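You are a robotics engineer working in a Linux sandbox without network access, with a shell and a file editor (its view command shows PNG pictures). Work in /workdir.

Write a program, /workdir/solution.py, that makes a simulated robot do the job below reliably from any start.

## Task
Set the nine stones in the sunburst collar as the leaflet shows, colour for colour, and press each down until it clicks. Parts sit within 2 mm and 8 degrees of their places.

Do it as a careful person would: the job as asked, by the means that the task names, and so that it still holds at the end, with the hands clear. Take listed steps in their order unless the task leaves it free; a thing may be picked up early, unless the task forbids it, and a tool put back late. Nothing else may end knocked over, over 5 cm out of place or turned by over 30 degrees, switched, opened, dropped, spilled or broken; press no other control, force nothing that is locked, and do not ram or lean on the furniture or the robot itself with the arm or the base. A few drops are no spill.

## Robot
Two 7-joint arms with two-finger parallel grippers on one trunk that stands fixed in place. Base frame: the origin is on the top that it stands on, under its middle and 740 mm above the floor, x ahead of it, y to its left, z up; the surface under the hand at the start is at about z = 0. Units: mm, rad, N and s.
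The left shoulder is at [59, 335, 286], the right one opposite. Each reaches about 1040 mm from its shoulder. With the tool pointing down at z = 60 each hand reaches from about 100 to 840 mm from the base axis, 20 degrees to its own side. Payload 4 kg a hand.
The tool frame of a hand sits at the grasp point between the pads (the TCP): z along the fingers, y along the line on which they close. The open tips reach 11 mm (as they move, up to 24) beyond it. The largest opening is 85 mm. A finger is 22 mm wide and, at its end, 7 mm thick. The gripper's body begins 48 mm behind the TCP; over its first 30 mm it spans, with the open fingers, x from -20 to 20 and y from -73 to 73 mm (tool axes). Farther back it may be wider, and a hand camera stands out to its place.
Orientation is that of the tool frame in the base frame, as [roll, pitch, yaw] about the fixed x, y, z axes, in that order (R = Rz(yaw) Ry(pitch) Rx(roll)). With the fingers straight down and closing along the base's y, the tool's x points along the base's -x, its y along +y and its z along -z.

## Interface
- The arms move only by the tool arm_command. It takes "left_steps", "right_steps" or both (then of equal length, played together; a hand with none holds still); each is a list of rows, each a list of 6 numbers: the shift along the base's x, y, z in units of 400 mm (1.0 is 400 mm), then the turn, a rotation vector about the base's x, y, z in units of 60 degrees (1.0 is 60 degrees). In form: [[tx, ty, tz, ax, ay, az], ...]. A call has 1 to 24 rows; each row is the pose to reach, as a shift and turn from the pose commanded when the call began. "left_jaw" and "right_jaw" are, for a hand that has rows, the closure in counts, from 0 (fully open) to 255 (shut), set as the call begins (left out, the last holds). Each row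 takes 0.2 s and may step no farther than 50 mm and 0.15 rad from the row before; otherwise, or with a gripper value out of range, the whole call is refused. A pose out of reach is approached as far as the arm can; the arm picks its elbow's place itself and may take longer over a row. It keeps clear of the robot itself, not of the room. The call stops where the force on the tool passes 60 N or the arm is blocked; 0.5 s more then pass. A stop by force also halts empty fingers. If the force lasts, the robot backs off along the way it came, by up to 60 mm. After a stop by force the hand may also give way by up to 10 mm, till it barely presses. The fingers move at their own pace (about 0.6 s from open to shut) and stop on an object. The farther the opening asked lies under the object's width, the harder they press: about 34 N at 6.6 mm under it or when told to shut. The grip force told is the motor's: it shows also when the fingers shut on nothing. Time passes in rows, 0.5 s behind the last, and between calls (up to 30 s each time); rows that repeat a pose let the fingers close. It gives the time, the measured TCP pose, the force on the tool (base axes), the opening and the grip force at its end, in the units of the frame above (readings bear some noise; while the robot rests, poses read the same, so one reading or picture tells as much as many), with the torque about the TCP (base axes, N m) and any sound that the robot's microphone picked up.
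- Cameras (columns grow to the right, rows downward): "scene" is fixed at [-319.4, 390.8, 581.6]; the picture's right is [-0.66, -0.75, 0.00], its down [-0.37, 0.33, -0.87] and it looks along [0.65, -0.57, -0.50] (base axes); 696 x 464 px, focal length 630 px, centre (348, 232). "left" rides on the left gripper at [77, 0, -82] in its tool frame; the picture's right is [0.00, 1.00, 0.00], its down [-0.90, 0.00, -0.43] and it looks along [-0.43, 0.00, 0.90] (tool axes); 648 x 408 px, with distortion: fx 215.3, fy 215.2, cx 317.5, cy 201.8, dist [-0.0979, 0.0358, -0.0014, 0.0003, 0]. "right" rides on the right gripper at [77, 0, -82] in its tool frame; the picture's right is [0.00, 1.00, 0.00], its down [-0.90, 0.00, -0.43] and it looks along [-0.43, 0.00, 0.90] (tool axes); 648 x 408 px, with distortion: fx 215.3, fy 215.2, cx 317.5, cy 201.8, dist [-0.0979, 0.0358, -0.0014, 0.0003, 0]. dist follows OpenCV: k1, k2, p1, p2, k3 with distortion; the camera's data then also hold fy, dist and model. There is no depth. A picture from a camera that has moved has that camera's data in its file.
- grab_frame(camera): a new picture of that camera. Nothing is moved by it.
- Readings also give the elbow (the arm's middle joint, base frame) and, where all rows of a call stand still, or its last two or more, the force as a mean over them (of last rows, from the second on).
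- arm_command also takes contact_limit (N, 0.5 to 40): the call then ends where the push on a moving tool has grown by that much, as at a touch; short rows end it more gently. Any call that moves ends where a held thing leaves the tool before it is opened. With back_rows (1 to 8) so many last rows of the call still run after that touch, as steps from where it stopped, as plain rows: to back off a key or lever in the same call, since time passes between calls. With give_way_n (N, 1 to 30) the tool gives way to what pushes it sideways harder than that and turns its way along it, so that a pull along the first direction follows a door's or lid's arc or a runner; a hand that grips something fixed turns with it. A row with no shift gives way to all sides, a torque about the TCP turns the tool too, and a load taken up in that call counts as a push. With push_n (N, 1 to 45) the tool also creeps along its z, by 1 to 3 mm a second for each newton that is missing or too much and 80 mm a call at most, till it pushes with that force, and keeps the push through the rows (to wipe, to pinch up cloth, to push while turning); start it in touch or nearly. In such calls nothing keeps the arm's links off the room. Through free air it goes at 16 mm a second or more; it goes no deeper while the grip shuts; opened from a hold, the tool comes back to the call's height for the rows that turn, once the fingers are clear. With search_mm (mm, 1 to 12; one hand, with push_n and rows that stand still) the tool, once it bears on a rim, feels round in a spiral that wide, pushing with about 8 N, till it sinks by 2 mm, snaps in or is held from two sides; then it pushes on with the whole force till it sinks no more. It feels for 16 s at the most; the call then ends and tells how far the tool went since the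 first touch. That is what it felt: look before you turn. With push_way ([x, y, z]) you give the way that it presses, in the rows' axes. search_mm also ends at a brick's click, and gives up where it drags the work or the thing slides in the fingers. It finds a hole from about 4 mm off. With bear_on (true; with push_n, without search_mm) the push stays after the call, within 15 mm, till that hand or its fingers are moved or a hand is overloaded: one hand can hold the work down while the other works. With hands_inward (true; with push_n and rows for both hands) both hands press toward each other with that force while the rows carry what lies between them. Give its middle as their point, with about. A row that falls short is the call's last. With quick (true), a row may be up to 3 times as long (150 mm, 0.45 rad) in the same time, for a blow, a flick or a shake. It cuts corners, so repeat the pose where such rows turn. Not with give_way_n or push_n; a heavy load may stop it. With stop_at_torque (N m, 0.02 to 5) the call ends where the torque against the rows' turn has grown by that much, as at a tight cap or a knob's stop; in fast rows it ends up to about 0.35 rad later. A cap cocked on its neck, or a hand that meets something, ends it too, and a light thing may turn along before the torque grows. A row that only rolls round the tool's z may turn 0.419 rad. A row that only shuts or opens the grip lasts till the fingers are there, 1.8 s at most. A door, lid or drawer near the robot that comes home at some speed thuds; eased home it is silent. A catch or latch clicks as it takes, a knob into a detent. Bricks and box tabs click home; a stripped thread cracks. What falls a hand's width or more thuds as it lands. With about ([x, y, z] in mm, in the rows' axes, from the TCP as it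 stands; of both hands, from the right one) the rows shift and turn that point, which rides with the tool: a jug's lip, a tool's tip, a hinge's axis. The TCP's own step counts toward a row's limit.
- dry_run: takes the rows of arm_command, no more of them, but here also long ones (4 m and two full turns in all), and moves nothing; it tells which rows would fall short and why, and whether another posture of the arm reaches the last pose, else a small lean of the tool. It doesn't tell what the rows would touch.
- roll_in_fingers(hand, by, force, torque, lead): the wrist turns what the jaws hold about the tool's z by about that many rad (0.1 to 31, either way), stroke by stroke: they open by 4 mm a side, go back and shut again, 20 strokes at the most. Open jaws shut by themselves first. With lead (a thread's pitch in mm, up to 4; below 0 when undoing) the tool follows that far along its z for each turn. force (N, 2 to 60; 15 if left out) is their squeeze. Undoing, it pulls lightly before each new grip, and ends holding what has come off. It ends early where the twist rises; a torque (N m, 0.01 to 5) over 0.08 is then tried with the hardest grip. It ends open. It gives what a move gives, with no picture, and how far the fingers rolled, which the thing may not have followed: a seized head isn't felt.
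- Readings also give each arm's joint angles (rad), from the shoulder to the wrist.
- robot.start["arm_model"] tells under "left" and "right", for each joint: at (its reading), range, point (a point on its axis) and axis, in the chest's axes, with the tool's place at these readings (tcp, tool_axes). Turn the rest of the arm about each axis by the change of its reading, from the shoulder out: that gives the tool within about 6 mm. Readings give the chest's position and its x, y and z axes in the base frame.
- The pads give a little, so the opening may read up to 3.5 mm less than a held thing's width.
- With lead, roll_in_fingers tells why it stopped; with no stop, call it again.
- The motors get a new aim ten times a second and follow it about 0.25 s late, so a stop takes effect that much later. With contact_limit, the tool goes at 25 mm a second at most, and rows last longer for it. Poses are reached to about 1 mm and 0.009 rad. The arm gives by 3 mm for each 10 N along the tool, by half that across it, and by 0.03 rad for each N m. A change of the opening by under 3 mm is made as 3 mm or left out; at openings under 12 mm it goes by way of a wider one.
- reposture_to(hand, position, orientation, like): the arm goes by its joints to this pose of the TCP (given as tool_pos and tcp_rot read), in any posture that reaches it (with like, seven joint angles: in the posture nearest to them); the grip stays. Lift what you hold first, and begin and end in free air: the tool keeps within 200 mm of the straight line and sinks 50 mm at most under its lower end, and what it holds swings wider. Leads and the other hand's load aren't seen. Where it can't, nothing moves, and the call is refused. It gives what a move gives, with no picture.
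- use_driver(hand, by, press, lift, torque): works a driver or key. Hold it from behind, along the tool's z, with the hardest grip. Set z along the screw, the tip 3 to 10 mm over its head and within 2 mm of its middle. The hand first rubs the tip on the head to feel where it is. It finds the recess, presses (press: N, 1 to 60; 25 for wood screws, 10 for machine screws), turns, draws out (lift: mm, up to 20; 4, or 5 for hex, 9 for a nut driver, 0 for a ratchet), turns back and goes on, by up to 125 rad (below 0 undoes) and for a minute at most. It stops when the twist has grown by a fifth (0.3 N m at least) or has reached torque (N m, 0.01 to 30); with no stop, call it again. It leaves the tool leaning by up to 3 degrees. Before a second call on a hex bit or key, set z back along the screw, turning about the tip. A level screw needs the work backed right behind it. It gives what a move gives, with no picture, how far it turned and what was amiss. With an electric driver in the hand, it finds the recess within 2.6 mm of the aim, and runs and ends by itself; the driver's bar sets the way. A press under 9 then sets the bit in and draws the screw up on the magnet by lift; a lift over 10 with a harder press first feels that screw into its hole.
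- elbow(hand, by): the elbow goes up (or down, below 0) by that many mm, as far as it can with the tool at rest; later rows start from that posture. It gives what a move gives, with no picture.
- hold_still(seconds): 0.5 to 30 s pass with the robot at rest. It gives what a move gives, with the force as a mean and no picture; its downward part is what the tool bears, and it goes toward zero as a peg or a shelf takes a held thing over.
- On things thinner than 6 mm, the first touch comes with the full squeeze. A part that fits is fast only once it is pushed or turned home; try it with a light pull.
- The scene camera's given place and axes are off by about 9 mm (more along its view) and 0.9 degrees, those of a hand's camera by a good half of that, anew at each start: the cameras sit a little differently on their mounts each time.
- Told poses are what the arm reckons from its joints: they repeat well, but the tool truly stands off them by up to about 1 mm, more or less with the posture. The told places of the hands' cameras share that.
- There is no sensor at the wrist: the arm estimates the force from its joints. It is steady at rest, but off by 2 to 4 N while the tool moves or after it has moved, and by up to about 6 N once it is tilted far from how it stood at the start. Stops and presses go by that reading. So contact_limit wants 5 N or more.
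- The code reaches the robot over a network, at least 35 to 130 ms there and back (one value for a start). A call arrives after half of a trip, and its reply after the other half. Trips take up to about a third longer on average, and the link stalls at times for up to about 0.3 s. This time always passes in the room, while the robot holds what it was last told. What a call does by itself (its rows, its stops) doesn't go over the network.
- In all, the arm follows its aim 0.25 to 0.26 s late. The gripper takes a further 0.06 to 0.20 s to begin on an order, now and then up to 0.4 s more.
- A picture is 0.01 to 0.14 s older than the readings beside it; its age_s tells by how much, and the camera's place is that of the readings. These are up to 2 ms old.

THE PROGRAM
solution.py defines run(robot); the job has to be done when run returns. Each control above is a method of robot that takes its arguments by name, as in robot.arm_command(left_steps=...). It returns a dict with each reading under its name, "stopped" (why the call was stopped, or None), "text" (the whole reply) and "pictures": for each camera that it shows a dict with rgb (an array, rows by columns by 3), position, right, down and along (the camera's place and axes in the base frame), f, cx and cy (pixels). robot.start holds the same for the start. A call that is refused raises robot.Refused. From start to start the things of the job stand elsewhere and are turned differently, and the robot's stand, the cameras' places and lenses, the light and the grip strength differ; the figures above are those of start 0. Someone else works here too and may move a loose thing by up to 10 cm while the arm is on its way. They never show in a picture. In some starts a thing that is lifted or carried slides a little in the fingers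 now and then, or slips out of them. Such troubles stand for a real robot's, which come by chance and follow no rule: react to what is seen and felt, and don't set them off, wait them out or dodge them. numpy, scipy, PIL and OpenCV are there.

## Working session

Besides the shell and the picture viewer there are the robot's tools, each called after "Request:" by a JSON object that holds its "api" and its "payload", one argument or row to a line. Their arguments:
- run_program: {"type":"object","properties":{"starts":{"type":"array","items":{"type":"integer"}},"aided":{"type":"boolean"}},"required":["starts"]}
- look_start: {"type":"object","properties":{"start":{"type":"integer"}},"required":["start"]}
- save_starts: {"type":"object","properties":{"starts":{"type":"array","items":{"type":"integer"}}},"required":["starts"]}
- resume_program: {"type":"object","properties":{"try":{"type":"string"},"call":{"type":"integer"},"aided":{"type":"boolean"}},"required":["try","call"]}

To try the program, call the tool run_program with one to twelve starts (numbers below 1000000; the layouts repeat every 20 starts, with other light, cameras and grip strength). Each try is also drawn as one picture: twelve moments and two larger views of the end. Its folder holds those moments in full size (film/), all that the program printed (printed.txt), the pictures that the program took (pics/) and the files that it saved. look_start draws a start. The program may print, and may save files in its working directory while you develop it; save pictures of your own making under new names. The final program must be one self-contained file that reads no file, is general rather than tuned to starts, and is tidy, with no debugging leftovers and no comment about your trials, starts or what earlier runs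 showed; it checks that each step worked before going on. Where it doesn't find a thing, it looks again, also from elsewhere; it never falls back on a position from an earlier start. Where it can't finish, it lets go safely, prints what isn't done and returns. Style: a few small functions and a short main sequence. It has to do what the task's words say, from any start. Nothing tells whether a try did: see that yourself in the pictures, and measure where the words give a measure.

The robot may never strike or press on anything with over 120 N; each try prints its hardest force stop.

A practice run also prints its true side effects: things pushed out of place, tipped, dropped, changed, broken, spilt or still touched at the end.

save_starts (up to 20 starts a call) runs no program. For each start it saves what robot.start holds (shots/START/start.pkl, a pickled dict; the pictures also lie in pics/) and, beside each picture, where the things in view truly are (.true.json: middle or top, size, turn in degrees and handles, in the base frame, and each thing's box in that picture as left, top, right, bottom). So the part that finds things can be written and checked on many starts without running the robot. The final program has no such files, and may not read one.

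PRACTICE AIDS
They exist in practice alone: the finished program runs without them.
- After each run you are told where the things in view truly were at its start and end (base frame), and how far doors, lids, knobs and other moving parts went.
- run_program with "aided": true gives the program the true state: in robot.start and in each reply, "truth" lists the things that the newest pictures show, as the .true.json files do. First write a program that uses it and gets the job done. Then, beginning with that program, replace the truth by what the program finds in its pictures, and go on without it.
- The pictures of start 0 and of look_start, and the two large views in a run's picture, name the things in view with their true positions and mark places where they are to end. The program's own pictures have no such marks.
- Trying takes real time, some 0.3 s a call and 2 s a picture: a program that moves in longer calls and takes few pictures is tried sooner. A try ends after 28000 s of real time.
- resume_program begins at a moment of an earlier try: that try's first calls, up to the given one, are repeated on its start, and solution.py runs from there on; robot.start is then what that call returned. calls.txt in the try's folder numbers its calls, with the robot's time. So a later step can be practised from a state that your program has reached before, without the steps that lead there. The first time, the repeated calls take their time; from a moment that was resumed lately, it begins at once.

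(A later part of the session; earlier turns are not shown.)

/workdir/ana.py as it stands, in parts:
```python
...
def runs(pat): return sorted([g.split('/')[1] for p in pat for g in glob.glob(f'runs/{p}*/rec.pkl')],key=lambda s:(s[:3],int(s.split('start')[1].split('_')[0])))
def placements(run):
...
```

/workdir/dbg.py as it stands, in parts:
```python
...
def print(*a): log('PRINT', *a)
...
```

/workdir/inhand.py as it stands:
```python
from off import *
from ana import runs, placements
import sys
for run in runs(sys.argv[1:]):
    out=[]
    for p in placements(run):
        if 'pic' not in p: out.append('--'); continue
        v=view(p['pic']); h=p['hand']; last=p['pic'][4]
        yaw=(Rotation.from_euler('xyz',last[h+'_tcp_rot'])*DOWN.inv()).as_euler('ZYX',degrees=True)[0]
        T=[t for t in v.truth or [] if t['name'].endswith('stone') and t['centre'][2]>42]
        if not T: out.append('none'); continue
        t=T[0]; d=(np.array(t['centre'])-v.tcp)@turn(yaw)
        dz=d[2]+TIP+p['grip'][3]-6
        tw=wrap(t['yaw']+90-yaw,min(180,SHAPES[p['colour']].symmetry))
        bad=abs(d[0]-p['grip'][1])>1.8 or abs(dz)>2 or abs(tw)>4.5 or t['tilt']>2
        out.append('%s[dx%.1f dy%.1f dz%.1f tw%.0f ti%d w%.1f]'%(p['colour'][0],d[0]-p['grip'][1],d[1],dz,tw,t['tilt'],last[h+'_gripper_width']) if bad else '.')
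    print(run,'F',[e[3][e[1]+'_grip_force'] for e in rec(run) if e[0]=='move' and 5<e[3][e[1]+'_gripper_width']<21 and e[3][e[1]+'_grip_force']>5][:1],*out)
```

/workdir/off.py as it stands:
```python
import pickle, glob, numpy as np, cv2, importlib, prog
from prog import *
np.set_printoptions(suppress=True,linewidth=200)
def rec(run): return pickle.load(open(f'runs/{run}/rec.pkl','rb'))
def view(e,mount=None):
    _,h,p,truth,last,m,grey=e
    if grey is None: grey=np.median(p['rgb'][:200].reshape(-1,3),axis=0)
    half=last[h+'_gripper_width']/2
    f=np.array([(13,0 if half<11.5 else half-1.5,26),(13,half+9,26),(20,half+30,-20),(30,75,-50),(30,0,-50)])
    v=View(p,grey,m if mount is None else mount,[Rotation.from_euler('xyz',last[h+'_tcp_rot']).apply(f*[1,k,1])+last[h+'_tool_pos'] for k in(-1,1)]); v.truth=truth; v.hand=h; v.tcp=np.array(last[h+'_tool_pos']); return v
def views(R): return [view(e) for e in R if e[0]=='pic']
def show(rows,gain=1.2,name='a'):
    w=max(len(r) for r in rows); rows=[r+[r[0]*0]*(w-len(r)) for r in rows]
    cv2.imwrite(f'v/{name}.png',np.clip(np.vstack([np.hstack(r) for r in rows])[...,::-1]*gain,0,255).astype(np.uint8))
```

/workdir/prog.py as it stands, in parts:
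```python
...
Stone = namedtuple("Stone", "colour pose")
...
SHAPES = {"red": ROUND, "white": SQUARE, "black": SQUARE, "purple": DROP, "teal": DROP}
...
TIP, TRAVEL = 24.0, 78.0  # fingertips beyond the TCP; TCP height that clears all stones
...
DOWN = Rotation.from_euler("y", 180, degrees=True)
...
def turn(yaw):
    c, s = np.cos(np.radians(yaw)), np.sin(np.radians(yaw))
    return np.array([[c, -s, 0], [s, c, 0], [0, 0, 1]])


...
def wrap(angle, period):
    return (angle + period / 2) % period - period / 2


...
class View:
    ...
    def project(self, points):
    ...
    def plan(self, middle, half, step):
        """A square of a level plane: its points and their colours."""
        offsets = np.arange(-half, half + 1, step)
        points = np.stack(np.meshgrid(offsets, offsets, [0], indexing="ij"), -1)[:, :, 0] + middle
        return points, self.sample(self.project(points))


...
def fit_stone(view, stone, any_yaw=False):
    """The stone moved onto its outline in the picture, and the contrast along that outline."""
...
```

```bash
cd /workdir && sed -n 290,368p prog.py; python ana.py 017
```

```text
    return fit_stone(view, Stone(colour, np.array([x, y, TOP - 2, 0])), True)[0]


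# ---------------------------------------------------------------- moving

def opening(width):
    """The jaw count that leaves room on both sides of a width."""
    return max(SHUT - 3 * (width + 7), WIDE)


def attitude(yaw, pitch=0):
    return Rotation.from_euler("ZY", [yaw, pitch], degrees=True) * DOWN


class Hand:
    """One arm. Rows count from the commanded pose, so that pose is tracked as the aim."""

    def __init__(self, robot, name):
        self.robot, self.name, self.side = robot, name, 1 if name == "left" else -1
        self.read(robot.start)
        self.aim, self.aim_turn = self.position, self.rotation
        self.mount, self.grey = np.zeros(6), None
        self.block = self.collar = self.bare = self.touch_level = None
        self.grip = self.source = None
        self.clicked, self.blocked, self.places = False, [], []

    def call(self, control, **arguments):
        reply = getattr(self.robot, control)(**arguments)
        self.clicked |= "snap" in str(reply.get("heard"))
        return reply

    def read(self, reply):
        self.position = np.array(reply[self.name + "_tool_pos"], float)
        self.rotation = Rotation.from_euler("xyz", reply[self.name + "_tcp_rot"])
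        self.width = reply[self.name + "_gripper_width"]

    def angles(self, rotation):
        """Yaw, within the wrist's range, and pitch."""
        yaw, pitch, _ = (rotation * DOWN.inv()).as_euler("ZYX", degrees=True)
        return np.array([wrap(yaw - 80 * self.side, 360) + 80 * self.side, pitch])

    def move(self, target, yaw=None, pitch=0, jaw=None, step=40, limit=None):
        """Goes straight to a pose. With a force limit, tells whether a touch ended the move."""
        start, origin = self.angles(self.aim_turn), self.aim
        shift, swing = np.asarray(target[:3]) - origin, [start[0] if yaw is None else yaw, pitch] - start
        count = int(max(np.linalg.norm(shift) / step, np.linalg.norm(swing) / 8)) + 1
        if count > 24:
            return (self.move(origin + shift / 2, *(start + swing / 2), jaw, step, limit)
                    or self.move(origin + shift, *(start + swing), jaw, step, limit))
        turns = [attitude(*(start + swing * (i + 1) / count)) for i in range(count)]
        order = {self.name + "_steps": [[*(shift * (i + 1) / count / 400),
                                         *(row * self.aim_turn.inv()).as_rotvec(degrees=True) / 60]
                                        for i, row in enumerate(turns)]}
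        if jaw is not None:
            order[self.name + "_jaw"] = int(jaw)
        if limit:
            order["contact_limit"] = limit
        reply = self.call("arm_command", **order)
        self.read(reply)
        touched = bool(limit) and "as was asked" in str(reply["stopped"])
        done = (self.position - origin) @ shift / (shift @ shift) if touched else 1
        self.aim, self.aim_turn = origin + shift * done, turns[-1]
        if not touched:
            self.settle(reply, 0 if limit else 0.2)
        return touched

    def settle(self, reply, share):
        """Draws the aim toward the measured pose, and all the way where a move ended short."""
        slip, twist = self.position - self.aim, (self.rotation * self.aim_turn.inv()).as_rotvec()
        short = reply["stopped"] or "out of reach" in reply["text"]
        share = 1 if short else share
        self.aim, self.aim_turn = self.aim + slip * share, Rotation.from_rotvec(twist * share) * self.aim_turn
        if reply["stopped"] or (short and np.linalg.norm(slip) > 15):
            raise Setback(reply["stopped"] or f"the {self.name} arm fell short")

    def to_height(self, z, **how):
        return self.move([*self.aim[:2], z], **how)

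    def fingers(self, jaw):
017_start35 r4.5(-3.1|-4.4*) w4.3(-3.0|-3.9*) b4.6(-2.5|-3.8*) b4.4(-0.4,-0.2,-2.5|-3.8*) p5.1(-2.3|-2.6,3.0*) p4.3(-3.0|-4.3*) t4.3(-2.8|-4.0*) t4.7(-2.2|-4.6*) t4.7(-2.9|-4.1*)
      PRINT Setback: the teal stone isn't where it was seen
017_start43 r4.2(-1.6,-1.8,0.6,-1.8|-2.9*) w4.5(-2.8|-4.7*) b4.6(-2.5|-4.6*) b4.6(-2.5|-4.7*) p4.6(-0.6,-0.5,-1.7,-1.5,-0.3,-2.0,-1.4,-0.4,-1.9,-0.5|-12.9,-26.0) p4.1(-3.0|-4.3*) p5.2(-2.2|-5.1*) t4.4(-2.6|-4.5*) t4.3(-2.4|-4.4*) t4.6(-3.4|-4.9*)
      PRINT Setback: the red stone isn't between the fingers
      PRINT Setback: the purple stone doesn't find its seat
017_start60 r4.4(-3.1|-4.4*) w4.3(-2.5|-4.3*) b4.2(-2.9|-4.4*) b4.5(-2.9|-4.8*) p4.4(-2.9|-4.7*) p4.4(-2.5|-4.3*) t4.3(-2.8|-4.5*) t3.8(-2.1,-2.1,-2.9|-4.1*) t4.3(-3.0|-4.1*)
017_start61 r4.1(-2.6|-4.3*) w4.8(-3.3|-4.9*) b4.4(-2.5|-4.8*) b4.5(-2.9|-4.9*) p4.6(-1.5,-1.3,-1.1,-2.2|-4.4,3.6*) p4.3(-2.7|-4.4*) t4.9(-0.7,-0.7,-1.5,-0.6,-1.9,-0.6,-0.1,-2.0,0.0,-1.2|-12.1,-26.8) t4.5(-2.8|-4.7*) t4.2(-2.8|-4.4*) t4.5(-3.4|-4.6*)
      PRINT Setback: the teal stone doesn't find its seat
      PRINT Setback: the teal stone isn't between the fingers
017_start62 r4.7(-3.2|-4.9*) w4.2(-2.5|-4.3*) b4.5(-2.9|-4.8*) b4.6(-2.7|-4.9*) p4.7(-1.1,-0.9,-2.1,-1.7,-0.4,-2.1,-0.5,-0.3,-2.3|-4.6,3.4*) p4.6(-2.4|-4.7*) t4.1(-2.4|-4.2*) t4.9(-3.5|-5.2*) t4.5(-2.6|-4.6*)
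017_start63 r4.9(-3.0|-4.5*) w4.5(1.3,3.3,1.6,1.4,1.3,4.8|) b4.7(-2.6|-4.9*) b4.5(-2.9|-4.6*) p4.4(-3.1|-4.8*) p4.5(-3.1|-4.8*) t5.0(-3.0|-5.3*) t4.6(-2.9|-5.0*) t4.1(-2.7|-4.0*)
      PRINT Setback: the white stone has slipped
      PRINT Setback: the purple stone isn't between the fingers
017_start64 r4.3(-3.1|-4.4*) w4.7(-2.6|-5.0*) b4.3(-2.9|-4.6*) b4.7(-3.5|-5.0*) p4.6(-2.7|-4.9*) p4.2(-2.7|-4.7*) t3.9(-1.4,-1.7,-2.2|-3.5,4.3*) t4.4(-2.8|-4.7*) t4.5(-2.3|-3.6,3.6*)
017_start65 r4.9(-3.2|-4.4*) w4.7(-3.2|-4.9*) b4.6(-1.3,-1.4,-1.5,-1.3,-1.1,-1.2,1.0,-1.2|-4.8*) b4.4(-1.6,0.4,-1.6,-1.9|-4.4*) p4.9(-4.1|-4.1,3.2*) p4.5(-2.8|-4.6*) t4.9(-3.1|-5.1*) t4.1(-2.4|-4.2*) t4.3(-3.0|-4.4*)
017_start66 r4.4(-3.0|-4.0*) w4.3(-2.4|-4.5*) b4.4(-2.6|-4.5*) b4.6(-2.8|-4.3*) p4.2(-2.6|-4.3*) p4.2(-2.7|-4.4*) t3.9(-3.2|-4.0) t4.4(-0.2,-0.4,-0.3,-0.6,-0.3,-0.3,-0.5,-0.3,-0.6,-0.3|-11.8,-25.9) t4.5(-2.8|-4.7*) t4.4(-2.4|-3.8*)
      PRINT Setback: the teal stone doesn't find its seat
017_start67 r4.5(-2.9|-4.2*) w4.6(-3.2|-4.9*) b4.7(-2.7|-4.7*) b4.2(-2.6|-4.7*) p4.6(-2.7|-4.7*) p4.7(-2.6|-5.0*) t4.3(-0.8,-0.4,-0.9,-0.7,-0.5,-0.7,-0.4,-0.7,-0.9,-0.5|-12.7,-26.5) t4.3(-2.4|-4.4*) t4.8(-2.3|-4.9*) t3.9(-2.4|-4.2*)
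      PRINT Setback: the teal stone doesn't find its seat
017_start68 r5.0(-2.9|-4.1*) w4.2(-2.8|-3.8*) b4.4(-2.9|-4.1*) b4.7(-2.9|-4.1*) p4.7(-2.9|-4.0*) p4.7(-2.7|-3.8*) t3.9(-2.2|-2.6,4.3*) t4.8(-2.7|-4.2*) t4.1(-2.0,-2.0,-2.7|-4.0*)
017_start69 r4.3(-2.6|-4.1*) w4.6(-2.8|-4.9*) b4.2(-2.5|-4.0*) b4.7(-2.7|-4.2*) p4.2(-2.6|-2.8,4.1*) p4.8(-2.7|-4.2*) t4.4(-2.8|-4.1*) t4.5(-0.3,-0.2,-0.2,-0.6,-0.1,-0.3,-0.4,-0.3,-2.6|-3.9*) t4.9(-0.7,-0.7,-0.7,-1.8,-0.5,-0.6,-1.3,-0.3,-0.3,-0.4|-12.2,-26.2) t4.6(-0.3,-0.3,-1.4,-1.2,-0.6,-0.9,-0.6,-0.6,-1.9,-0.4|-12.4,-26.5) t4.8(-0.6,-0.6,-0.5,-1.3,-0.5,-0.5,-1.2,-0.5,-2.8|-4.2*)
      PRINT Setback: the teal stone doesn't find its seat
      PRINT Setback: the teal stone doesn't find its seat
```

```bash
cd /workdir && cat off.py; ls runs/017_start66; grep -n "teal" runs/017_start66/log.txt | cut -c1-160 | head -40
```

```text
import pickle, glob, numpy as np, cv2, importlib, prog
from prog import *
np.set_printoptions(suppress=True,linewidth=200)
def rec(run): return pickle.load(open(f'runs/{run}/rec.pkl','rb'))
def view(e,mount=None):
    _,h,p,truth,last,m,grey=e
    if grey is None: grey=np.median(p['rgb'][:200].reshape(-1,3),axis=0)
    half=last[h+'_gripper_width']/2
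    f=np.array([(13,0 if half<11.5 else half-1.5,26),(13,half+9,26),(20,half+30,-20),(30,75,-50),(30,0,-50)])
    v=View(p,grey,m if mount is None else mount,[Rotation.from_euler('xyz',last[h+'_tcp_rot']).apply(f*[1,k,1])+last[h+'_tool_pos'] for k in(-1,1)]); v.truth=truth; v.hand=h; v.tcp=np.array(last[h+'_tool_pos']); return v
def views(R): return [view(e) for e in R if e[0]=='pic']
def show(rows,gain=1.2,name='a'):
    w=max(len(r) for r in rows); rows=[r+[r[0]*0]*(w-len(r)) for r in rows]
    cv2.imwrite(f'v/{name}.png',np.clip(np.vstack([np.hstack(r) for r in rows])[...,::-1]*gain,0,255).astype(np.uint8))
calls.txt
film
film.png
log.txt
pics
printed.txt
rec.pkl
solution.py
27:# fit_stone (view6 (teal [263.65 -164.34 4.00 0.000]) True) -> ((teal [265.81 -165.22 4.00 -19.99]) 36.25)
28:# fit_stone (view6 (teal [314.04 -163.33 4.00 0.000]) True) -> ((teal [313.86 -162.66 4.00 46.15]) 23.82)
31:# survey (left) -> ((purple [313.21 -212.38 4.00 35.52]) (teal [265.81 -165.22 4.00 -19.99]) (teal [313.86 -162.66 4.00 46.15]) (spare [366.24 -164.10 4.00 0
57:# fit_stone (view13 (teal [253.76 227.49 4.00 0.000]) True) -> ((teal [255.46 228.11 4.00 40.71]) 36.76)
59:# survey (right) -> ((red [363.54 201.46 4.00 0.18]) (purple [304.68 238.56 4.00 11.06]) (teal [255.46 228.11 4.00 40.71]) (spare [316.28 189.46 4.00 0.000])
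160:# fit_collar (view21 [310.63 -3.82 30.00 0.35] ((black 15.30 -28.50) (purple -15.45 36.75) (purple -15.45 -36.75) (teal 15. -> [310.30 -4.35 30.00 0.71]
164:# feel_in (left (black 15.30 -28.50) ((black 15.30 -28.50) (purple -15.45 36.75) (purple -15.45 -36.75) (teal 15.05 60.2 -> None
184:# fit_collar (view23 [310.30 -4.35 30.00 0.71] ((purple -15.45 36.75) (purple -15.45 -36.75) (teal 15.05 60.25) (teal -26.8 -> [310.36 -4.39 30.00 0.98]
188:# feel_in (left (purple -15.45 36.75) ((purple -15.45 36.75) (purple -15.45 -36.75) (teal 15.05 60.25) (teal -26.85 0) ( -> None
211:# fit_collar (view25 [311.33 -4.48 30.00 0.013] ((purple -15.45 -36.75) (teal 15.05 60.25) (teal -26.85 0) (teal 15.05 -60. -> [311.11 -4.60 30.00 0.006]
215:# feel_in (right (purple -15.45 -36.75) ((purple -15.45 -36.75) (teal 15.05 60.25) (teal -26.85 0) (teal 15.05 -60.25))) -> None
222:# fit_stone (view26 (teal [255.66 228.09 4.00 0.000]) True) -> ((teal [256.82 228.66 4.00 34.65]) 21.85)
223:# approach (right (teal [255.46 228.11 4.00 40.71]) 40.71) -> ((teal [256.82 228.66 4.00 34.65]) 34.65 view26)
227:# straddle (right (teal [256.82 228.66 4.00 34.65]) 34.65 15.70) -> 3.70
228:# fit_stone (view26 (teal [256.82 228.66 3.70 34.65])) -> ((teal [256.91 228.75 3.70 34.72]) 22.82)
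232:# pick (right (teal [255.46 228.11 4.00 40.71]) 40.71) -> ([257.10 229.10 3.70 34.47] -0.36 0.25 3.90)
235:# fit_collar (view27 [311.11 -4.60 30.00 0.006] ((teal 15.05 60.25) (teal -26.85 0) (teal 15.05 -60.25))) -> [311.02 -4.52 30.00 -0.09]
239:# feel_in (right (teal 15.05 60.25) ((teal 15.05 60.25) (teal -26.85 0) (teal 15.05 -60.25))) -> None
243:# press_home (right (teal 15.05 60.25)) -> None
249:# fit_stone (view28 (teal [263.15 -162.88 4.00 0.000]) True) -> ((teal [264.69 -163.10 4.00 -17.27]) 24.78)
250:# approach (left (teal [265.81 -165.22 4.00 -19.99]) -19.99) -> ((teal [264.69 -163.10 4.00 -17.27]) -17.27 view28)
254:# straddle (left (teal [264.69 -163.10 4.00 -17.27]) -17.27 15.70) -> 3.90
255:# fit_stone (view28 (teal [264.69 -163.10 3.90 -17.27])) -> ((teal [264.75 -163.13 3.90 -17.18]) 24.97)
259:# pick (left (teal [265.81 -165.22 4.00 -19.99]) -19.99) -> ([264.50 -163.30 3.90 -17.57] 0.19 0.39 4.40)
262:# fit_collar (view29 [310.36 -4.39 30.00 0.98] ((teal -26.85 0) (teal 15.05 -60.25))) -> [310.27 -4.52 30.00 1.05]
294:# feel_in SETBACK the teal stone doesn't find its seat
295:PRINT Setback: the teal stone doesn't find its seat
305:# find_stray (view30 view5 [310.27 -4.52 30.00 1.05] teal ((red 33.80 0) (white -0.20 0) (black 15.30 28.50) (black 15.30 - -> None
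310:# press_top (left (teal -26.85 0) (7 30)) -> -0.60
311:# account_for (left (teal -26.85 0) ((red 33.80 0) (white -0.20 0) (black 15.30 28.50) (black 15.30 -28.50) (purple -15.45 3 -> False
314:# fit_stone (view31 (teal [314.82 -162.37 4.00 0.000]) True) -> ((teal [315.20 -162.23 4.00 29.83]) 21.72)
315:# approach (left (teal [313.86 -162.66 4.00 46.15]) 46.15) -> ((teal [315.20 -162.23 4.00 29.83]) 29.83 view31)
319:# straddle (left (teal [315.20 -162.23 4.00 29.83]) 29.83 15.70) -> 3.80
320:# fit_stone (view31 (teal [315.20 -162.23 3.80 29.83])) -> ((teal [315.30 -162.19 3.80 29.58]) 23.10)
324:# pick (left (teal [313.86 -162.66 4.00 46.15]) 46.15) -> ([315.40 -162.10 3.80 29.60] -0.13 -0.02 4.50)
327:# fit_collar (view32 [310.27 -4.52 30.00 1.05] ((teal -26.85 0) (teal 15.05 -60.25))) -> [310.18 -4.44 30.00 0.90]
331:# feel_in (left (teal -26.85 0) ((teal -26.85 0) (teal 15.05 -60.25))) -> None
335:# press_home (left (teal -26.85 0)) -> None
338:# fit_stone (view33 (teal [264.35 -164.15 4.00 0.000]) True) -> ((teal [262.02 -165.23 4.00 -162.50]) 31.01)
339:# survey (left 80 180) -> ((teal [262.02 -165.23 4.00 -162.50]) (spare [366.96 -164.46 4.00 0.000]))
```

```bash
cd /workdir && sed -n 236,246p runs/017_start66/log.txt | cut -c1-200; sed -n 255,296p runs/017_start66/log.txt | cut -c1-160; python inhand.py 017 | tail -30; cat runs/017_start63/printed.txt | tail -30
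```

```text
179 r t 277.4 [326.6, 56.2, 72.1] yaw -0.1 w 15.6 41.9 F [0.4, 2.8, 0.7]  
180 r t 278.4 [326.0, 55.9, 61.7] yaw -0.1 w 15.6 41.9 F [0.1, 0.6, -0.2]  
181 r t 281.0 [326.1, 55.7, 55.1] yaw -0.1 w 15.6 41.9 F [-0.9, 0.7, 0.7] 7  TOUCH row 10 
# feel_in (right (teal 15.05 60.25) ((teal 15.05 60.25) (teal -26.85 0) (teal 15.05 -60.25))) -> None
182 r t 284.7 [326.4, 55.5, 54.3] yaw -0.1 w 15.6 41.6 F [-1.4, 0.6, 1.4] 28  TOUCH row 15 
183 r t 286.7 [326.6, 56.4, 54.7] yaw -0.1 w 23.2 0.5 F [-1.3, 3.0, 2.7]  187 heard: snap
184 r t 287.5 [326.3, 54.9, 77.4] yaw -0.2 w 23.2 0.1 F [-0.4, -0.6, -1.2]  
# press_home (right (teal 15.05 60.25)) -> None
185 r t 289.4 [329.5, -0.9, 299.9] yaw -0.1 w 23.2 0.0 F [0.5, 1.8, -0.1]  
186 r t 293.4 [260.2, -479.2, 319.5] yaw -89.8 w 23.2 0.0 F [-0.1, 1.9, -0.3]  
187 l t 297.6 [330.0, 1.2, 300.8] yaw -0.3 w 23.2 0.0 F [0.1, 1.5, -1.1]  
# fit_stone (view28 (teal [264.69 -163.10 3.90 -17.27])) -> ((teal [264.75 -163.13 3.90 -17.18]) 24.97)
195 l t 308.9 [264.6, -163.2, 33.0] yaw -17.6 w 23.2 0.0 F [1.5, 3.0, -0.9]  
196 l t 309.9 [264.5, -163.3, 33.0] yaw -17.6 w 15.6 41.6 F [1.5, 3.0, -0.9]  255
197 l t 310.9 [264.6, -163.0, 78.6] yaw -17.7 w 15.6 41.8 F [1.0, 2.1, -2.2]  
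# pick (left (teal [265.81 -165.22 4.00 -19.99]) -19.99) -> ([264.50 -163.30 3.90 -17.57] 0.19 0.39 4.40)
198 l t 312.6 [308.2, -4.2, 77.8] yaw 0.4 w 15.6 41.1 F [-0.5, 1.0, -0.2]  
199 pic 29
# fit_collar (view29 [310.36 -4.39 30.00 0.98] ((teal -26.85 0) (teal 15.05 -60.25))) -> [310.27 -4.52 30.00 1.05]
200 l t 313.6 [283.6, -4.7, 71.8] yaw 0.5 w 15.6 41.5 F [-0.3, 1.5, 0.1]  
201 l t 314.4 [282.8, -5.1, 62.6] yaw 0.4 w 15.6 42.1 F [0.2, 1.1, -0.6]  
202 l t 316.7 [282.7, -4.9, 58.9] yaw 0.5 w 15.6 41.7 F [0.4, 1.6, -0.6] 7  TOUCH row 8 (
203 l t 317.6 [282.8, -4.9, 62.8] yaw 0.5 w 15.6 41.6 F [0.8, 2.2, -1.6]  
204 l t 318.4 [284.4, -5.3, 62.8] yaw 0.5 w 15.6 41.7 F [-0.2, 2.5, -2.5]  
205 l t 320.6 [283.9, -5.7, 58.7] yaw 0.5 w 15.6 42.1 F [-1.3, 3.1, -0.6] 7  TOUCH row 8 (
206 l t 321.4 [285.2, -5.5, 63.4] yaw 0.5 w 15.6 41.8 F [-0.4, 1.2, -1.3]  
207 l t 322.4 [282.3, -5.0, 63.3] yaw 0.5 w 15.6 42.2 F [0.5, 0.4, -1.1]  
208 l t 324.6 [281.8, -5.4, 58.8] yaw 0.5 w 15.6 41.6 F [-0.1, 0.8, -0.3] 7  TOUCH row 8 (
209 l t 325.5 [282.2, -5.3, 63.2] yaw 0.5 w 15.6 42.0 F [-0.4, 1.6, -2.3]  
210 l t 326.3 [283.4, -3.3, 63.0] yaw 0.5 w 15.6 41.3 F [-1.1, 0.7, -1.3]  
211 l t 328.7 [283.0, -3.6, 58.5] yaw 0.5 w 15.6 42.3 F [-0.3, 0.9, -1.1] 7  TOUCH row 9 (
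212 l t 329.6 [283.0, -3.5, 63.3] yaw 0.5 w 15.6 41.3 F [0.2, 2.1, -3.3]  
213 l t 330.4 [282.7, -6.4, 63.5] yaw 0.5 w 15.6 41.9 F [-0.2, 2.2, -2.5]  
214 l t 332.6 [282.8, -6.7, 58.8] yaw 0.5 w 15.6 42.5 F [0.7, 2.7, 0.0] 7  TOUCH row 8 (
215 l t 333.5 [282.9, -6.5, 63.0] yaw 0.5 w 15.6 41.4 F [0.7, 1.3, 0.6]  
216 l t 334.4 [283.3, -5.3, 63.2] yaw 0.5 w 15.6 42.0 F [0.5, 2.4, 0.9]  
217 l t 336.7 [283.3, -5.3, 58.8] yaw 0.5 w 15.6 41.6 F [0.6, 2.0, 2.0] 7  TOUCH row 8 (
218 l t 337.5 [283.4, -4.8, 63.2] yaw 0.5 w 15.6 41.7 F [0.7, 3.2, 0.2]  
219 l t 338.4 [285.1, -3.8, 63.0] yaw 0.5 w 15.6 41.3 F [-0.6, 3.6, 0.1]  
220 l t 340.8 [284.8, -3.6, 58.6] yaw 0.5 w 15.6 41.3 F [-1.4, 2.2, -1.3] 7  TOUCH row 9 (
221 l t 341.7 [284.9, -3.1, 62.9] yaw 0.5 w 15.6 41.6 F [-0.9, 3.2, -2.0]  
222 l t 342.6 [281.4, -6.8, 62.8] yaw 0.5 w 15.6 42.3 F [-1.2, 2.0, -1.4]  
223 l t 344.7 [281.4, -7.2, 58.8] yaw 0.5 w 15.6 41.9 F [-1.3, 1.2, 0.1] 7  TOUCH row 7 (
224 l t 345.6 [281.5, -6.9, 63.2] yaw 0.5 w 15.6 41.3 F [-0.4, 2.2, -2.9]  
225 l t 346.4 [282.0, -3.5, 62.9] yaw 0.5 w 15.6 42.1 F [-0.2, 1.5, -2.7]  
226 l t 348.6 [281.5, -3.8, 58.5] yaw 0.5 w 15.6 41.6 F [0.1, 1.8, 0.2] 7  TOUCH row 8 (
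227 l t 349.5 [281.8, -3.5, 63.0] yaw 0.5 w 15.6 41.9 F [0.5, 1.8, -1.1]  
228 l t 350.4 [285.2, -7.0, 62.7] yaw 0.5 w 15.6 41.7 F [-1.0, 3.0, -1.2]  
229 l t 352.5 [285.2, -7.2, 58.8] yaw 0.5 w 15.6 41.5 F [0.0, 2.5, 0.7] 7  TOUCH row 8 (
230 l t 353.4 [285.3, -6.4, 62.7] yaw 0.5 w 15.6 41.9 F [0.5, 1.2, -2.2]  
# feel_in SETBACK the teal stone doesn't find its seat
PRINT Setback: the teal stone doesn't find its seat
231 l t 354.2 [284.9, -6.0, 77.8] yaw 0.5 w 15.6 41.6 F [0.1, 1.7, -0.1]  
017_start35 F [44.0] . . . . p[dx0.4 dy0.2 dz1.1 tw-7 ti0 w15.7] . . . t[dx1.8 dy0.4 dz-0.0 tw-0 ti0 w15.7]
017_start43 F [30.9] . . . . p[dx0.4 dy-0.8 dz-0.5 tw-8 ti0 w15.6] . . . . .
017_start60 F [42.8] . . . . . . . . .
017_start61 F [20.8] . . . . p[dx0.8 dy-0.5 dz-0.3 tw-12 ti1 w15.7] . t[dx1.2 dy1.4 dz1.3 tw16 ti1 w15.7] . . t[dx2.5 dy1.0 dz1.5 tw0 ti1 w15.7]
017_start62 F [20.9] . . . . p[dx-0.3 dy-0.2 dz-0.5 tw-9 ti1 w15.6] . . . .
017_start63 F [25.0] r[dx2.1 dy0.4 dz0.9 tw-0 ti0 w19.5] w[dx1.0 dy-0.3 dz-3.2 tw0 ti12 w12.8] . . p[dx2.1 dy0.3 dz0.4 tw1 ti0 w15.5] . . . .
017_start64 F [28.8] . . . . . . . . t[dx-0.4 dy-0.4 dz0.7 tw-5 ti0 w15.5]
017_start65 F [31.1] . . . . p[dx1.9 dy0.7 dz1.4 tw-2 ti0 w15.6] . . . .
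017_start66 F [42.1] . . . . . . . t[dx2.6 dy-0.8 dz0.6 tw2 ti0 w15.6] . .
017_start67 F [38.2] . . . . . . t[dx0.4 dy-1.6 dz-0.3 tw-12 ti0 w15.5] . . .
017_start68 F [44.6] . . . . . . . . .
017_start69 F [33.8] . . . . . . . . t[dx-0.8 dy-0.8 dz0.1 tw-7 ti1 w15.6] t[dx0.6 dy-0.4 dz0.2 tw-5 ti0 w15.6] .
```

View /workdir/runs/017_start63/film.png

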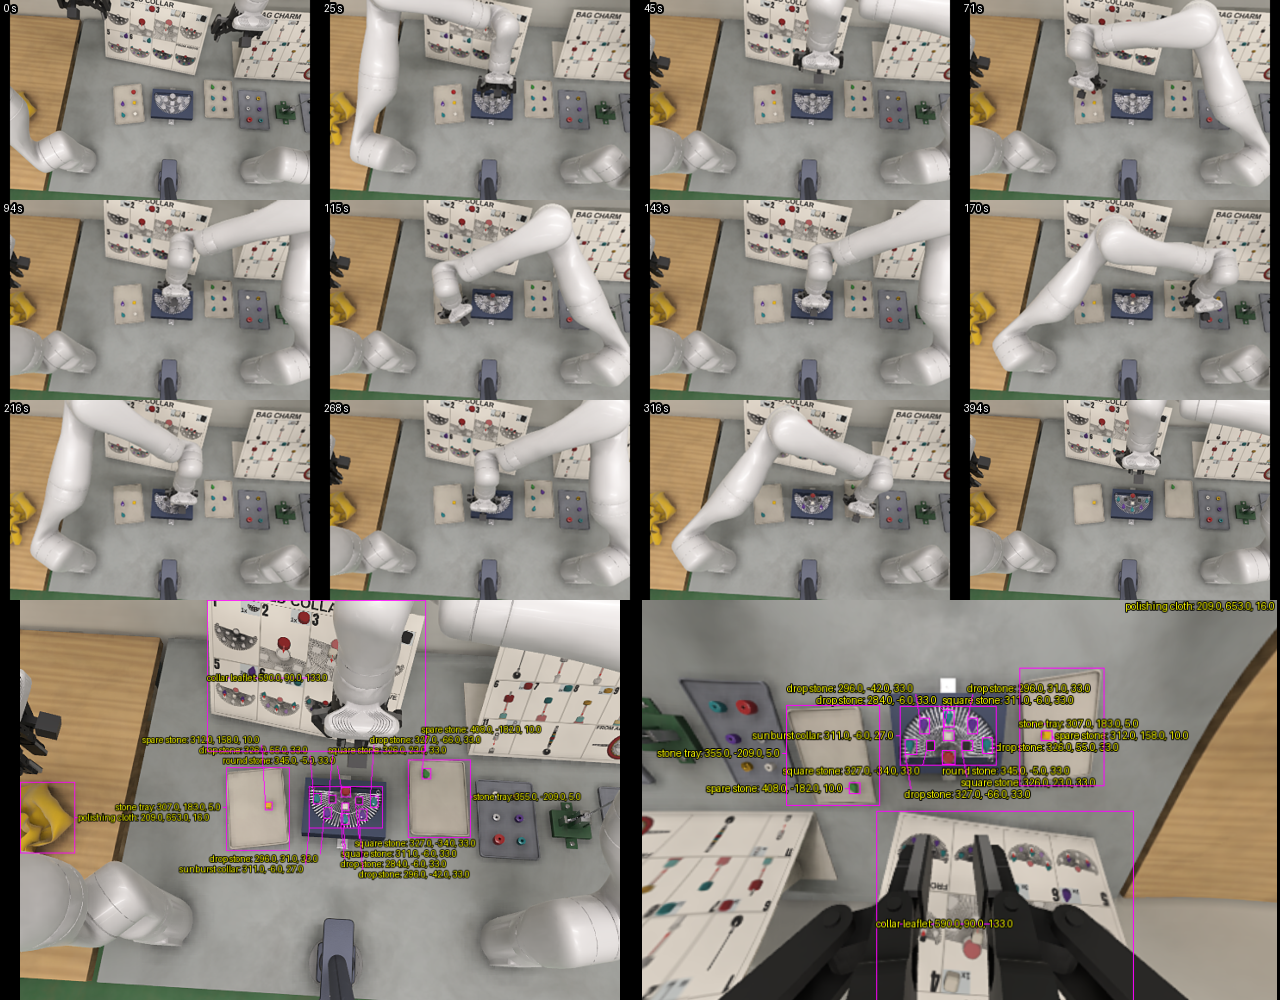

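```bash
cd /workdir && cat inhand.py; grep -n -A22 "white stone has slipped" runs/017_start63/log.txt | cut -c1-170 | tail -24
```

```text
from off import *
from ana import runs, placements
import sys
for run in runs(sys.argv[1:]):
    out=[]
    for p in placements(run):
        if 'pic' not in p: out.append('--'); continue
        v=view(p['pic']); h=p['hand']; last=p['pic'][4]
        yaw=(Rotation.from_euler('xyz',last[h+'_tcp_rot'])*DOWN.inv()).as_euler('ZYX',degrees=True)[0]
        T=[t for t in v.truth or [] if t['name'].endswith('stone') and t['centre'][2]>42]
        if not T: out.append('none'); continue
        t=T[0]; d=(np.array(t['centre'])-v.tcp)@turn(yaw)
        dz=d[2]+TIP+p['grip'][3]-6
        tw=wrap(t['yaw']+90-yaw,min(180,SHAPES[p['colour']].symmetry))
        bad=abs(d[0]-p['grip'][1])>1.8 or abs(dz)>2 or abs(tw)>4.5 or t['tilt']>2
        out.append('%s[dx%.1f dy%.1f dz%.1f tw%.0f ti%d w%.1f]'%(p['colour'][0],d[0]-p['grip'][1],d[1],dz,tw,t['tilt'],last[h+'_gripper_width']) if bad else '.')
    print(run,'F',[e[3][e[1]+'_grip_force'] for e in rec(run) if e[0]=='move' and 5<e[3][e[1]+'_gripper_width']<21 and e[3][e[1]+'_grip_force']>5][:1],*out)
127:# feel_in SETBACK the white stone has slipped
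128:PRINT Setback: the white stone has slipped
129-101 r t 143.7 [310.4, -5.2, 76.6] yaw 0.1 w 0.0 20.3 F [-0.2, 0.3, 1.1]   stopped in row 1 (right hand): the held thing left the tool;
130-102 r t 144.7 [310.0, -5.3, 76.5] yaw 0.2 w 8.0 0.0 F [-0.1, 0.6, 1.1]  234
131-103 r t 145.4 [310.1, -5.2, 77.6] yaw 0.2 w 8.0 0.0 F [0.4, 0.3, 1.8]  
132-# put_back (right) -> None
133-104 r t 146.4 [372.4, -5.3, 95.0] yaw 0.2 w 26.9 0.1 F [-0.3, 1.2, 0.9]  174
134-105 pic 18
135-# find_stray (view18 view12 [310.22 -5.33 30.00 0.32] white ((red 33.80 0))) -> None
136-106 r t 147.6 [309.9, -5.7, 78.4] yaw 0.1 w 0.0 20.4 F [0.6, 1.3, 0.9]  255
137-107 r t 148.4 [309.9, -5.6, 69.5] yaw 0.1 w 0.0 20.3 F [-0.2, 2.6, 0.5]  
138-108 r t 150.6 [310.3, -4.9, 63.4] yaw 0.2 w 0.0 15.7 F [-2.1, 2.8, 3.4] 7  TOUCH row 8 (
139-109 r t 151.3 [309.9, -5.7, 78.1] yaw 0.2 w 0.0 20.0 F [-0.4, 2.4, 3.3]  
140-110 r t 152.1 [309.9, -5.1, 77.8] yaw 0.2 w 0.0 20.5 F [-0.8, 2.0, 3.4]  255
141-111 r t 152.9 [310.4, -5.2, 69.0] yaw 0.1 w 0.0 20.1 F [0.0, 0.0, 1.5]  
142-112 r t 156.6 [310.3, -4.1, 62.3] yaw 0.2 w 0.0 15.1 F [-0.7, 1.4, 5.0] 30  heard: snap TOUCH row 15 
143-113 r t 157.4 [310.0, -5.3, 77.3] yaw 0.2 w 0.0 20.1 F [1.1, 3.7, 1.1]  
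144-# press_top (right (white -0.20 0) (7 30)) -> 8.20
145-# account_for (right (white -0.20 0) ((red 33.80 0))) -> True
146-114 r t 159.2 [329.8, 0.3, 299.4] yaw 0.2 w 0.0 20.2 F [1.0, 1.5, 1.0]  
147-115 r t 163.1 [260.5, -479.8, 319.4] yaw -90.2 w 0.0 20.0 F [-1.8, 1.4, 1.8]  
148-116 l t 167.1 [330.6, 0.9, 299.6] yaw 0.1 w 27.5 0.1 F [-1.2, -1.0, -0.8]  
149-118 l t 170.3 [305.4, -234.6, 78.7] yaw 12.7 w 27.5 0.0 F [-0.1, -0.2, 0.6]  174
150-119 pic 19
```

```bash
cd /workdir && cat > t14.py <<'E'
from off import *
from ana import runs, placements
import sys
rows=[];row=[];E={}
for run in runs(sys.argv[1:]):
    for p in placements(run):
        if 'pic' not in p: continue
        v=view(p['pic']); h=p['hand']; last=p['pic'][4]
        yaw=(Rotation.from_euler('xyz',last[h+'_tcp_rot'])*DOWN.inv()).as_euler('ZYX',degrees=True)[0]
        T=[t for t in v.truth or [] if t['name'].endswith('stone') and t['centre'][2]>42]
        if not T: continue
        t=T[0]; d=(np.array(t['centre'])-v.tcp)@turn(yaw)
        dz=d[2]+TIP+p['grip'][3]-6
        sym=SHAPES[p['colour']].symmetry
        tw=wrap(t['yaw']+90-yaw,min(180,sym))
        g=p['grip']
        pose=np.r_[v.tcp+turn(yaw)@[g[1],0,-TIP-g[3]],yaw+g[2]]
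        s,c=fit_stone(v,Stone(p['colour'],pose))
        e=(s.pose[:3]-v.tcp)@turn(yaw)
        E.setdefault(p['colour'],[]).append((d[0]-g[1],e[0]-d[0],e[1]-d[1],tw,wrap(s.pose[3]-yaw-tw,min(180,sym)),dz,c))
        if len(rows)<5 and (abs(tw)>4 or len(row)%2==0):
            px=v.project(pose[None,:3]+[0,0,6])[0].round().astype(int)
            row.append(cv2.resize(v.rgb[px[1]-30:px[1]+30,px[0]-30:px[0]+30],None,fx=3,fy=3,interpolation=cv2.INTER_CUBIC))
            if len(row)==7: rows.append(row); row=[]
show(rows)
for k,a in E.items():
    a=np.array(a); print(k,len(a),'mean',a.mean(0).round(1),'sd',a.std(0).round(1))
    for r in a:
        if abs(r[3])>5 or abs(r[0])>2: print('   ',r.round(1))
E
python t14.py 016 017
```

```text
red 24 mean [ 0.1 -0.1  0.1 -0.1  4.   0.3 11.3] sd [0.8 1.4 1.8 1.2 6.  0.6 2.2]
    [ 2.1  0.3 -0.3 -0.  10.8  0.9  8. ]
white 24 mean [-0.2  1.3 -0.4 -0.1 -1.3  0.3 19.5] sd [0.8 1.1 1.3 0.8 5.7 0.9 3.2]
black 47 mean [-0.1 -0.3  1.6 -0.2  3.5  0.2 20.6] sd [0.8 0.8 1.5 0.6 3.  0.6 2.7]
    [-2.3  0.4  1.9 -1.1  4.4  0.5 18.7]
purple 50 mean [ 0.2  0.2  1.2 -1.  -1.4  0.2 12.8] sd [ 0.8  1.1  1.3  3.1 13.5  0.5  2.2]
    [-0.6  0.  -0.4 -9.1 27.8 -0.3 14.1]
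    [  0.4   0.5   1.1  -6.9 -16.8   1.1  17.6]
    [ 0.4 -0.8 -0.3 -7.6 26.9 -0.5 12.3]
    [  0.8  -0.2   1.8 -12.1  -4.5  -0.3  15.2]
    [-0.3  0.7  1.9 -9.   1.1 -0.5 14.4]
    [ 2.1 -3.3 -2.   1.5 12.6  0.4 10.6]
teal 77 mean [ 0.3 -0.1  0.7 -0.9 -5.9  0.3 14.9] sd [ 0.8  0.9  1.5  3.2 11.   0.5  3.2]
    [  1.5   0.3   1.2  -5.9 -14.3   0.8  17.7]
    [ 0.8 -1.4 -1.3 -7.6  8.2 -0.9 12.3]
    [-0.4  0.4  2.  -5.8  4.6  0.7 13.9]
    [ 1.2 -1.8 -0.6 15.8 -1.9  1.3 14.1]
    [  2.5  -2.1   1.3   0.4 -11.4   1.5  14.4]
    [-0.4 -0.   2.5 -5.5 -9.1  0.7 10.1]
    [  2.6  -0.8   2.6   1.6 -13.5   0.6  16.5]
    [  0.4  -1.    3.  -12.2  -9.3  -0.3  11.1]
    [-0.8 -0.7  2.  -7.2 -5.4  0.1 14. ]
    [ 0.6 -1.4  1.6 -5.3 -8.7  0.2 14.3]
```

View /workdir/v/a.png

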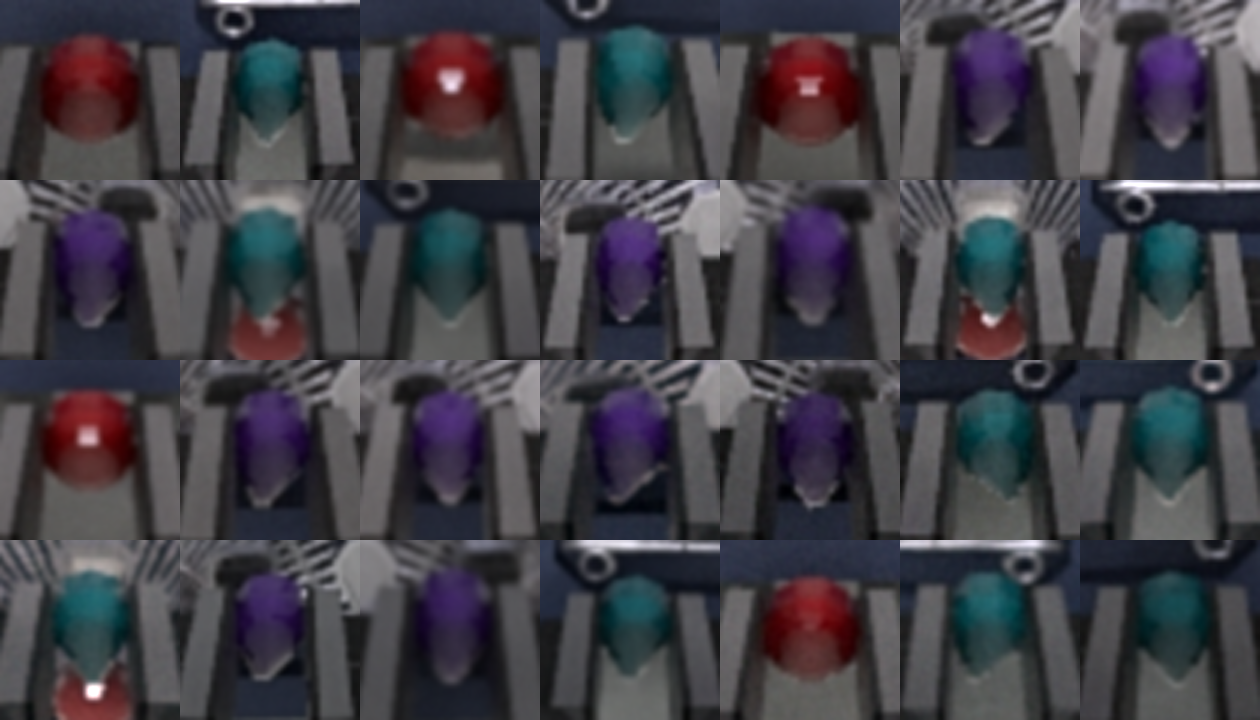

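```bash
cd /workdir && cat > t15.py <<'E'
from off import *
from ana import runs
import sys
A=[]
for run in runs(sys.argv[1:]):
    R=rec(run); pic=None; cur=None
    for i,e in enumerate(R):
        if e[0]=='pic':
            if cur is not None and e[3]:
                T=[t for t in e[3] if t['name'].endswith('stone') and t['centre'][2]>42]
                if T:
                    h=e[1]; yaw=(Rotation.from_euler('xyz',e[4][h+'_tcp_rot'])*DOWN.inv()).as_euler('ZYX',degrees=True)[0]
                    tw=wrap(T[0]['yaw']+90-yaw,180)
                    A.append((*cur[1:],tw))
                    if abs(tw)>4.5 or abs(cur[1])>4.5: print(run,h,cur[0],np.round(A[-1],1))
            cur=None; pic=e
        if e[0]=='pick' and e[1][0][0] in('teal','purple') and pic[3]:
            src=np.array(e[2][0]); T=min([t for t in pic[3] if t['name'].endswith('stone')],key=lambda t:np.hypot(*(np.array(t['centre'][:2])-src[:2])))
            d=(np.array(T['centre'])-src[:3])@turn(src[3])
            cur=(e[1][0][0],wrap(T['yaw']+90-src[3],180),d[0],d[1],e[2][2],src[3])
A=np.array(A); print(len(A),A.mean(0).round(1),A.std(0).round(1)); print(np.corrcoef(A[:,0],A[:,-1])[0,1], np.corrcoef(A[:,2],A[:,-1]-A[:,0])[0,1])
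E
python t15.py 014 016 017
```

```text
014_start26 right purple [  0.6   0.3   0.1   0.8   9.4 -18.9]
014_start26 right purple [0.6 1.1 0.2 0.4 9.4 8.4]
014_start26 left teal [  2.4   0.7   0.    0.4 -19.4  15.7]
014_start33 left purple [ -1.9  -0.1   0.2   0.2  28.9 -15.9]
016_start35 left teal [-6.9  1.3  1.1 -0.2 40.9 -5.9]
016_start36 left teal [-7.   0.8  0.   0.1 39.  -7.6]
016_start43 left purple [-2.8  0.5 -0.4 -0.4 27.8 -9.1]
016_start44 left teal [-5.6  0.7  0.1 -0.5 40.6 -5.8]
017_start35 left purple [-6.3  0.4  0.4 -1.1 33.3 -6.9]
017_start43 left purple [-3.3  0.4  0.3  1.3 28.3 -7.6]
017_start61 left purple [ -1.4   0.3  -0.4   0.4  13.4 -12.1]
017_start61 right teal [ 1.1  1.6  1.2 -0.1  9.9 15.8]
017_start62 left purple [-1.   0.   0.4  0.7 36.  -9. ]
017_start64 left teal [-5.4 -0.3  0.5 -0.5 40.4 -5.5]
017_start67 right teal [ -3.6  -0.7  -0.   -0.   24.6 -12.2]
017_start69 left teal [-6.5  1.2 -0.7  0.  32.5 -7.2]
017_start69 left teal [-6.  -0.1  0.2 -0.9 30.  -5.3]
017_start69 left teal [-4.6  0.3 -0.6  0.1 27.6 -4.3]
170 [-0.7  0.3  0.2 -0.1 13.4 -0.9] [ 1.9  0.7  0.7  0.6 21.   3.7]
0.6406169438838317 0.10388016885516568
```

```bash
cd /workdir && cat > t16.py <<'E'
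from off import *
from ana import runs
import sys
C=[]
for run in runs(['014','016','017']):
    R=rec(run); pic=None
    for i,e in enumerate(R):
        if e[0]=='pic': pic=e
        if e[0]=='pick' and e[1][0][0] in('teal','purple') and pic[3]:
            src=np.array(e[2][0]); T=min([t for t in pic[3] if t['name'].endswith('stone')],key=lambda t:np.hypot(*(np.array(t['centre'][:2])-src[:2])))
            C.append((run,pic,e[1][0][0],src,e[2],T))
pickle.dump(C,open('drops.pkl','wb'))
rows=[];row=[]
for run,pic,col,src,g,T in C:
    err=wrap(T['yaw']+90-src[3]-g[2],180)
    if abs(err)>3.5 and len(rows)<3:
        v=view(pic); P,rgb=v.plan(src[:3]+[0,0,4],20,0.2)
        px=v.project(src[None,:3]+[0,0,6])[0].round().astype(int)
        row.append(cv2.resize(v.rgb[px[1]-25:px[1]+25,px[0]-25:px[0]+25],None,fx=5,fy=5,interpolation=cv2.INTER_CUBIC)); print(run,round(err,1),src.round(1))
        if len(row)==5: rows.append(row); row=[]
if row: rows.append(row)
show(rows)
E
python t16.py
```

```text
016_start35 -6.7 [ 302.7 -179.7   31.5   40.9]
016_start36 -7.1 [ 321.4 -154.5   32.3   39. ]
016_start44 5.6 [276.1 177.5  32.3  -6.9]
016_start44 -5.1 [ 242.5 -220.5   32.    40.6]
017_start35 -5.1 [ 305.9 -215.5    3.4   33.3]
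017_start43 -4.6 [ 355.8 -231.4    3.7   28.3]
017_start64 5.5 [226.  178.2   3.6  18. ]
017_start64 -4.9 [ 243.5 -220.2    3.5   40.4]
017_start67 -3.6 [134.6 142.3   3.7  24.6]
017_start67 4.0 [ 210.2 -197.6    3.4  -38.5]
017_start68 3.9 [ 206.  -157.7    3.6  -16.4]
017_start69 -4.4 [ 200.  -246.4    3.7   25.2]
017_start69 -6.5 [ 201.6 -196.1    3.6   32.5]
017_start69 -5.1 [ 200.2 -198.1    3.6   30. ]
017_start69 -4.7 [ 198.5 -198.6    3.7   27.6]
```

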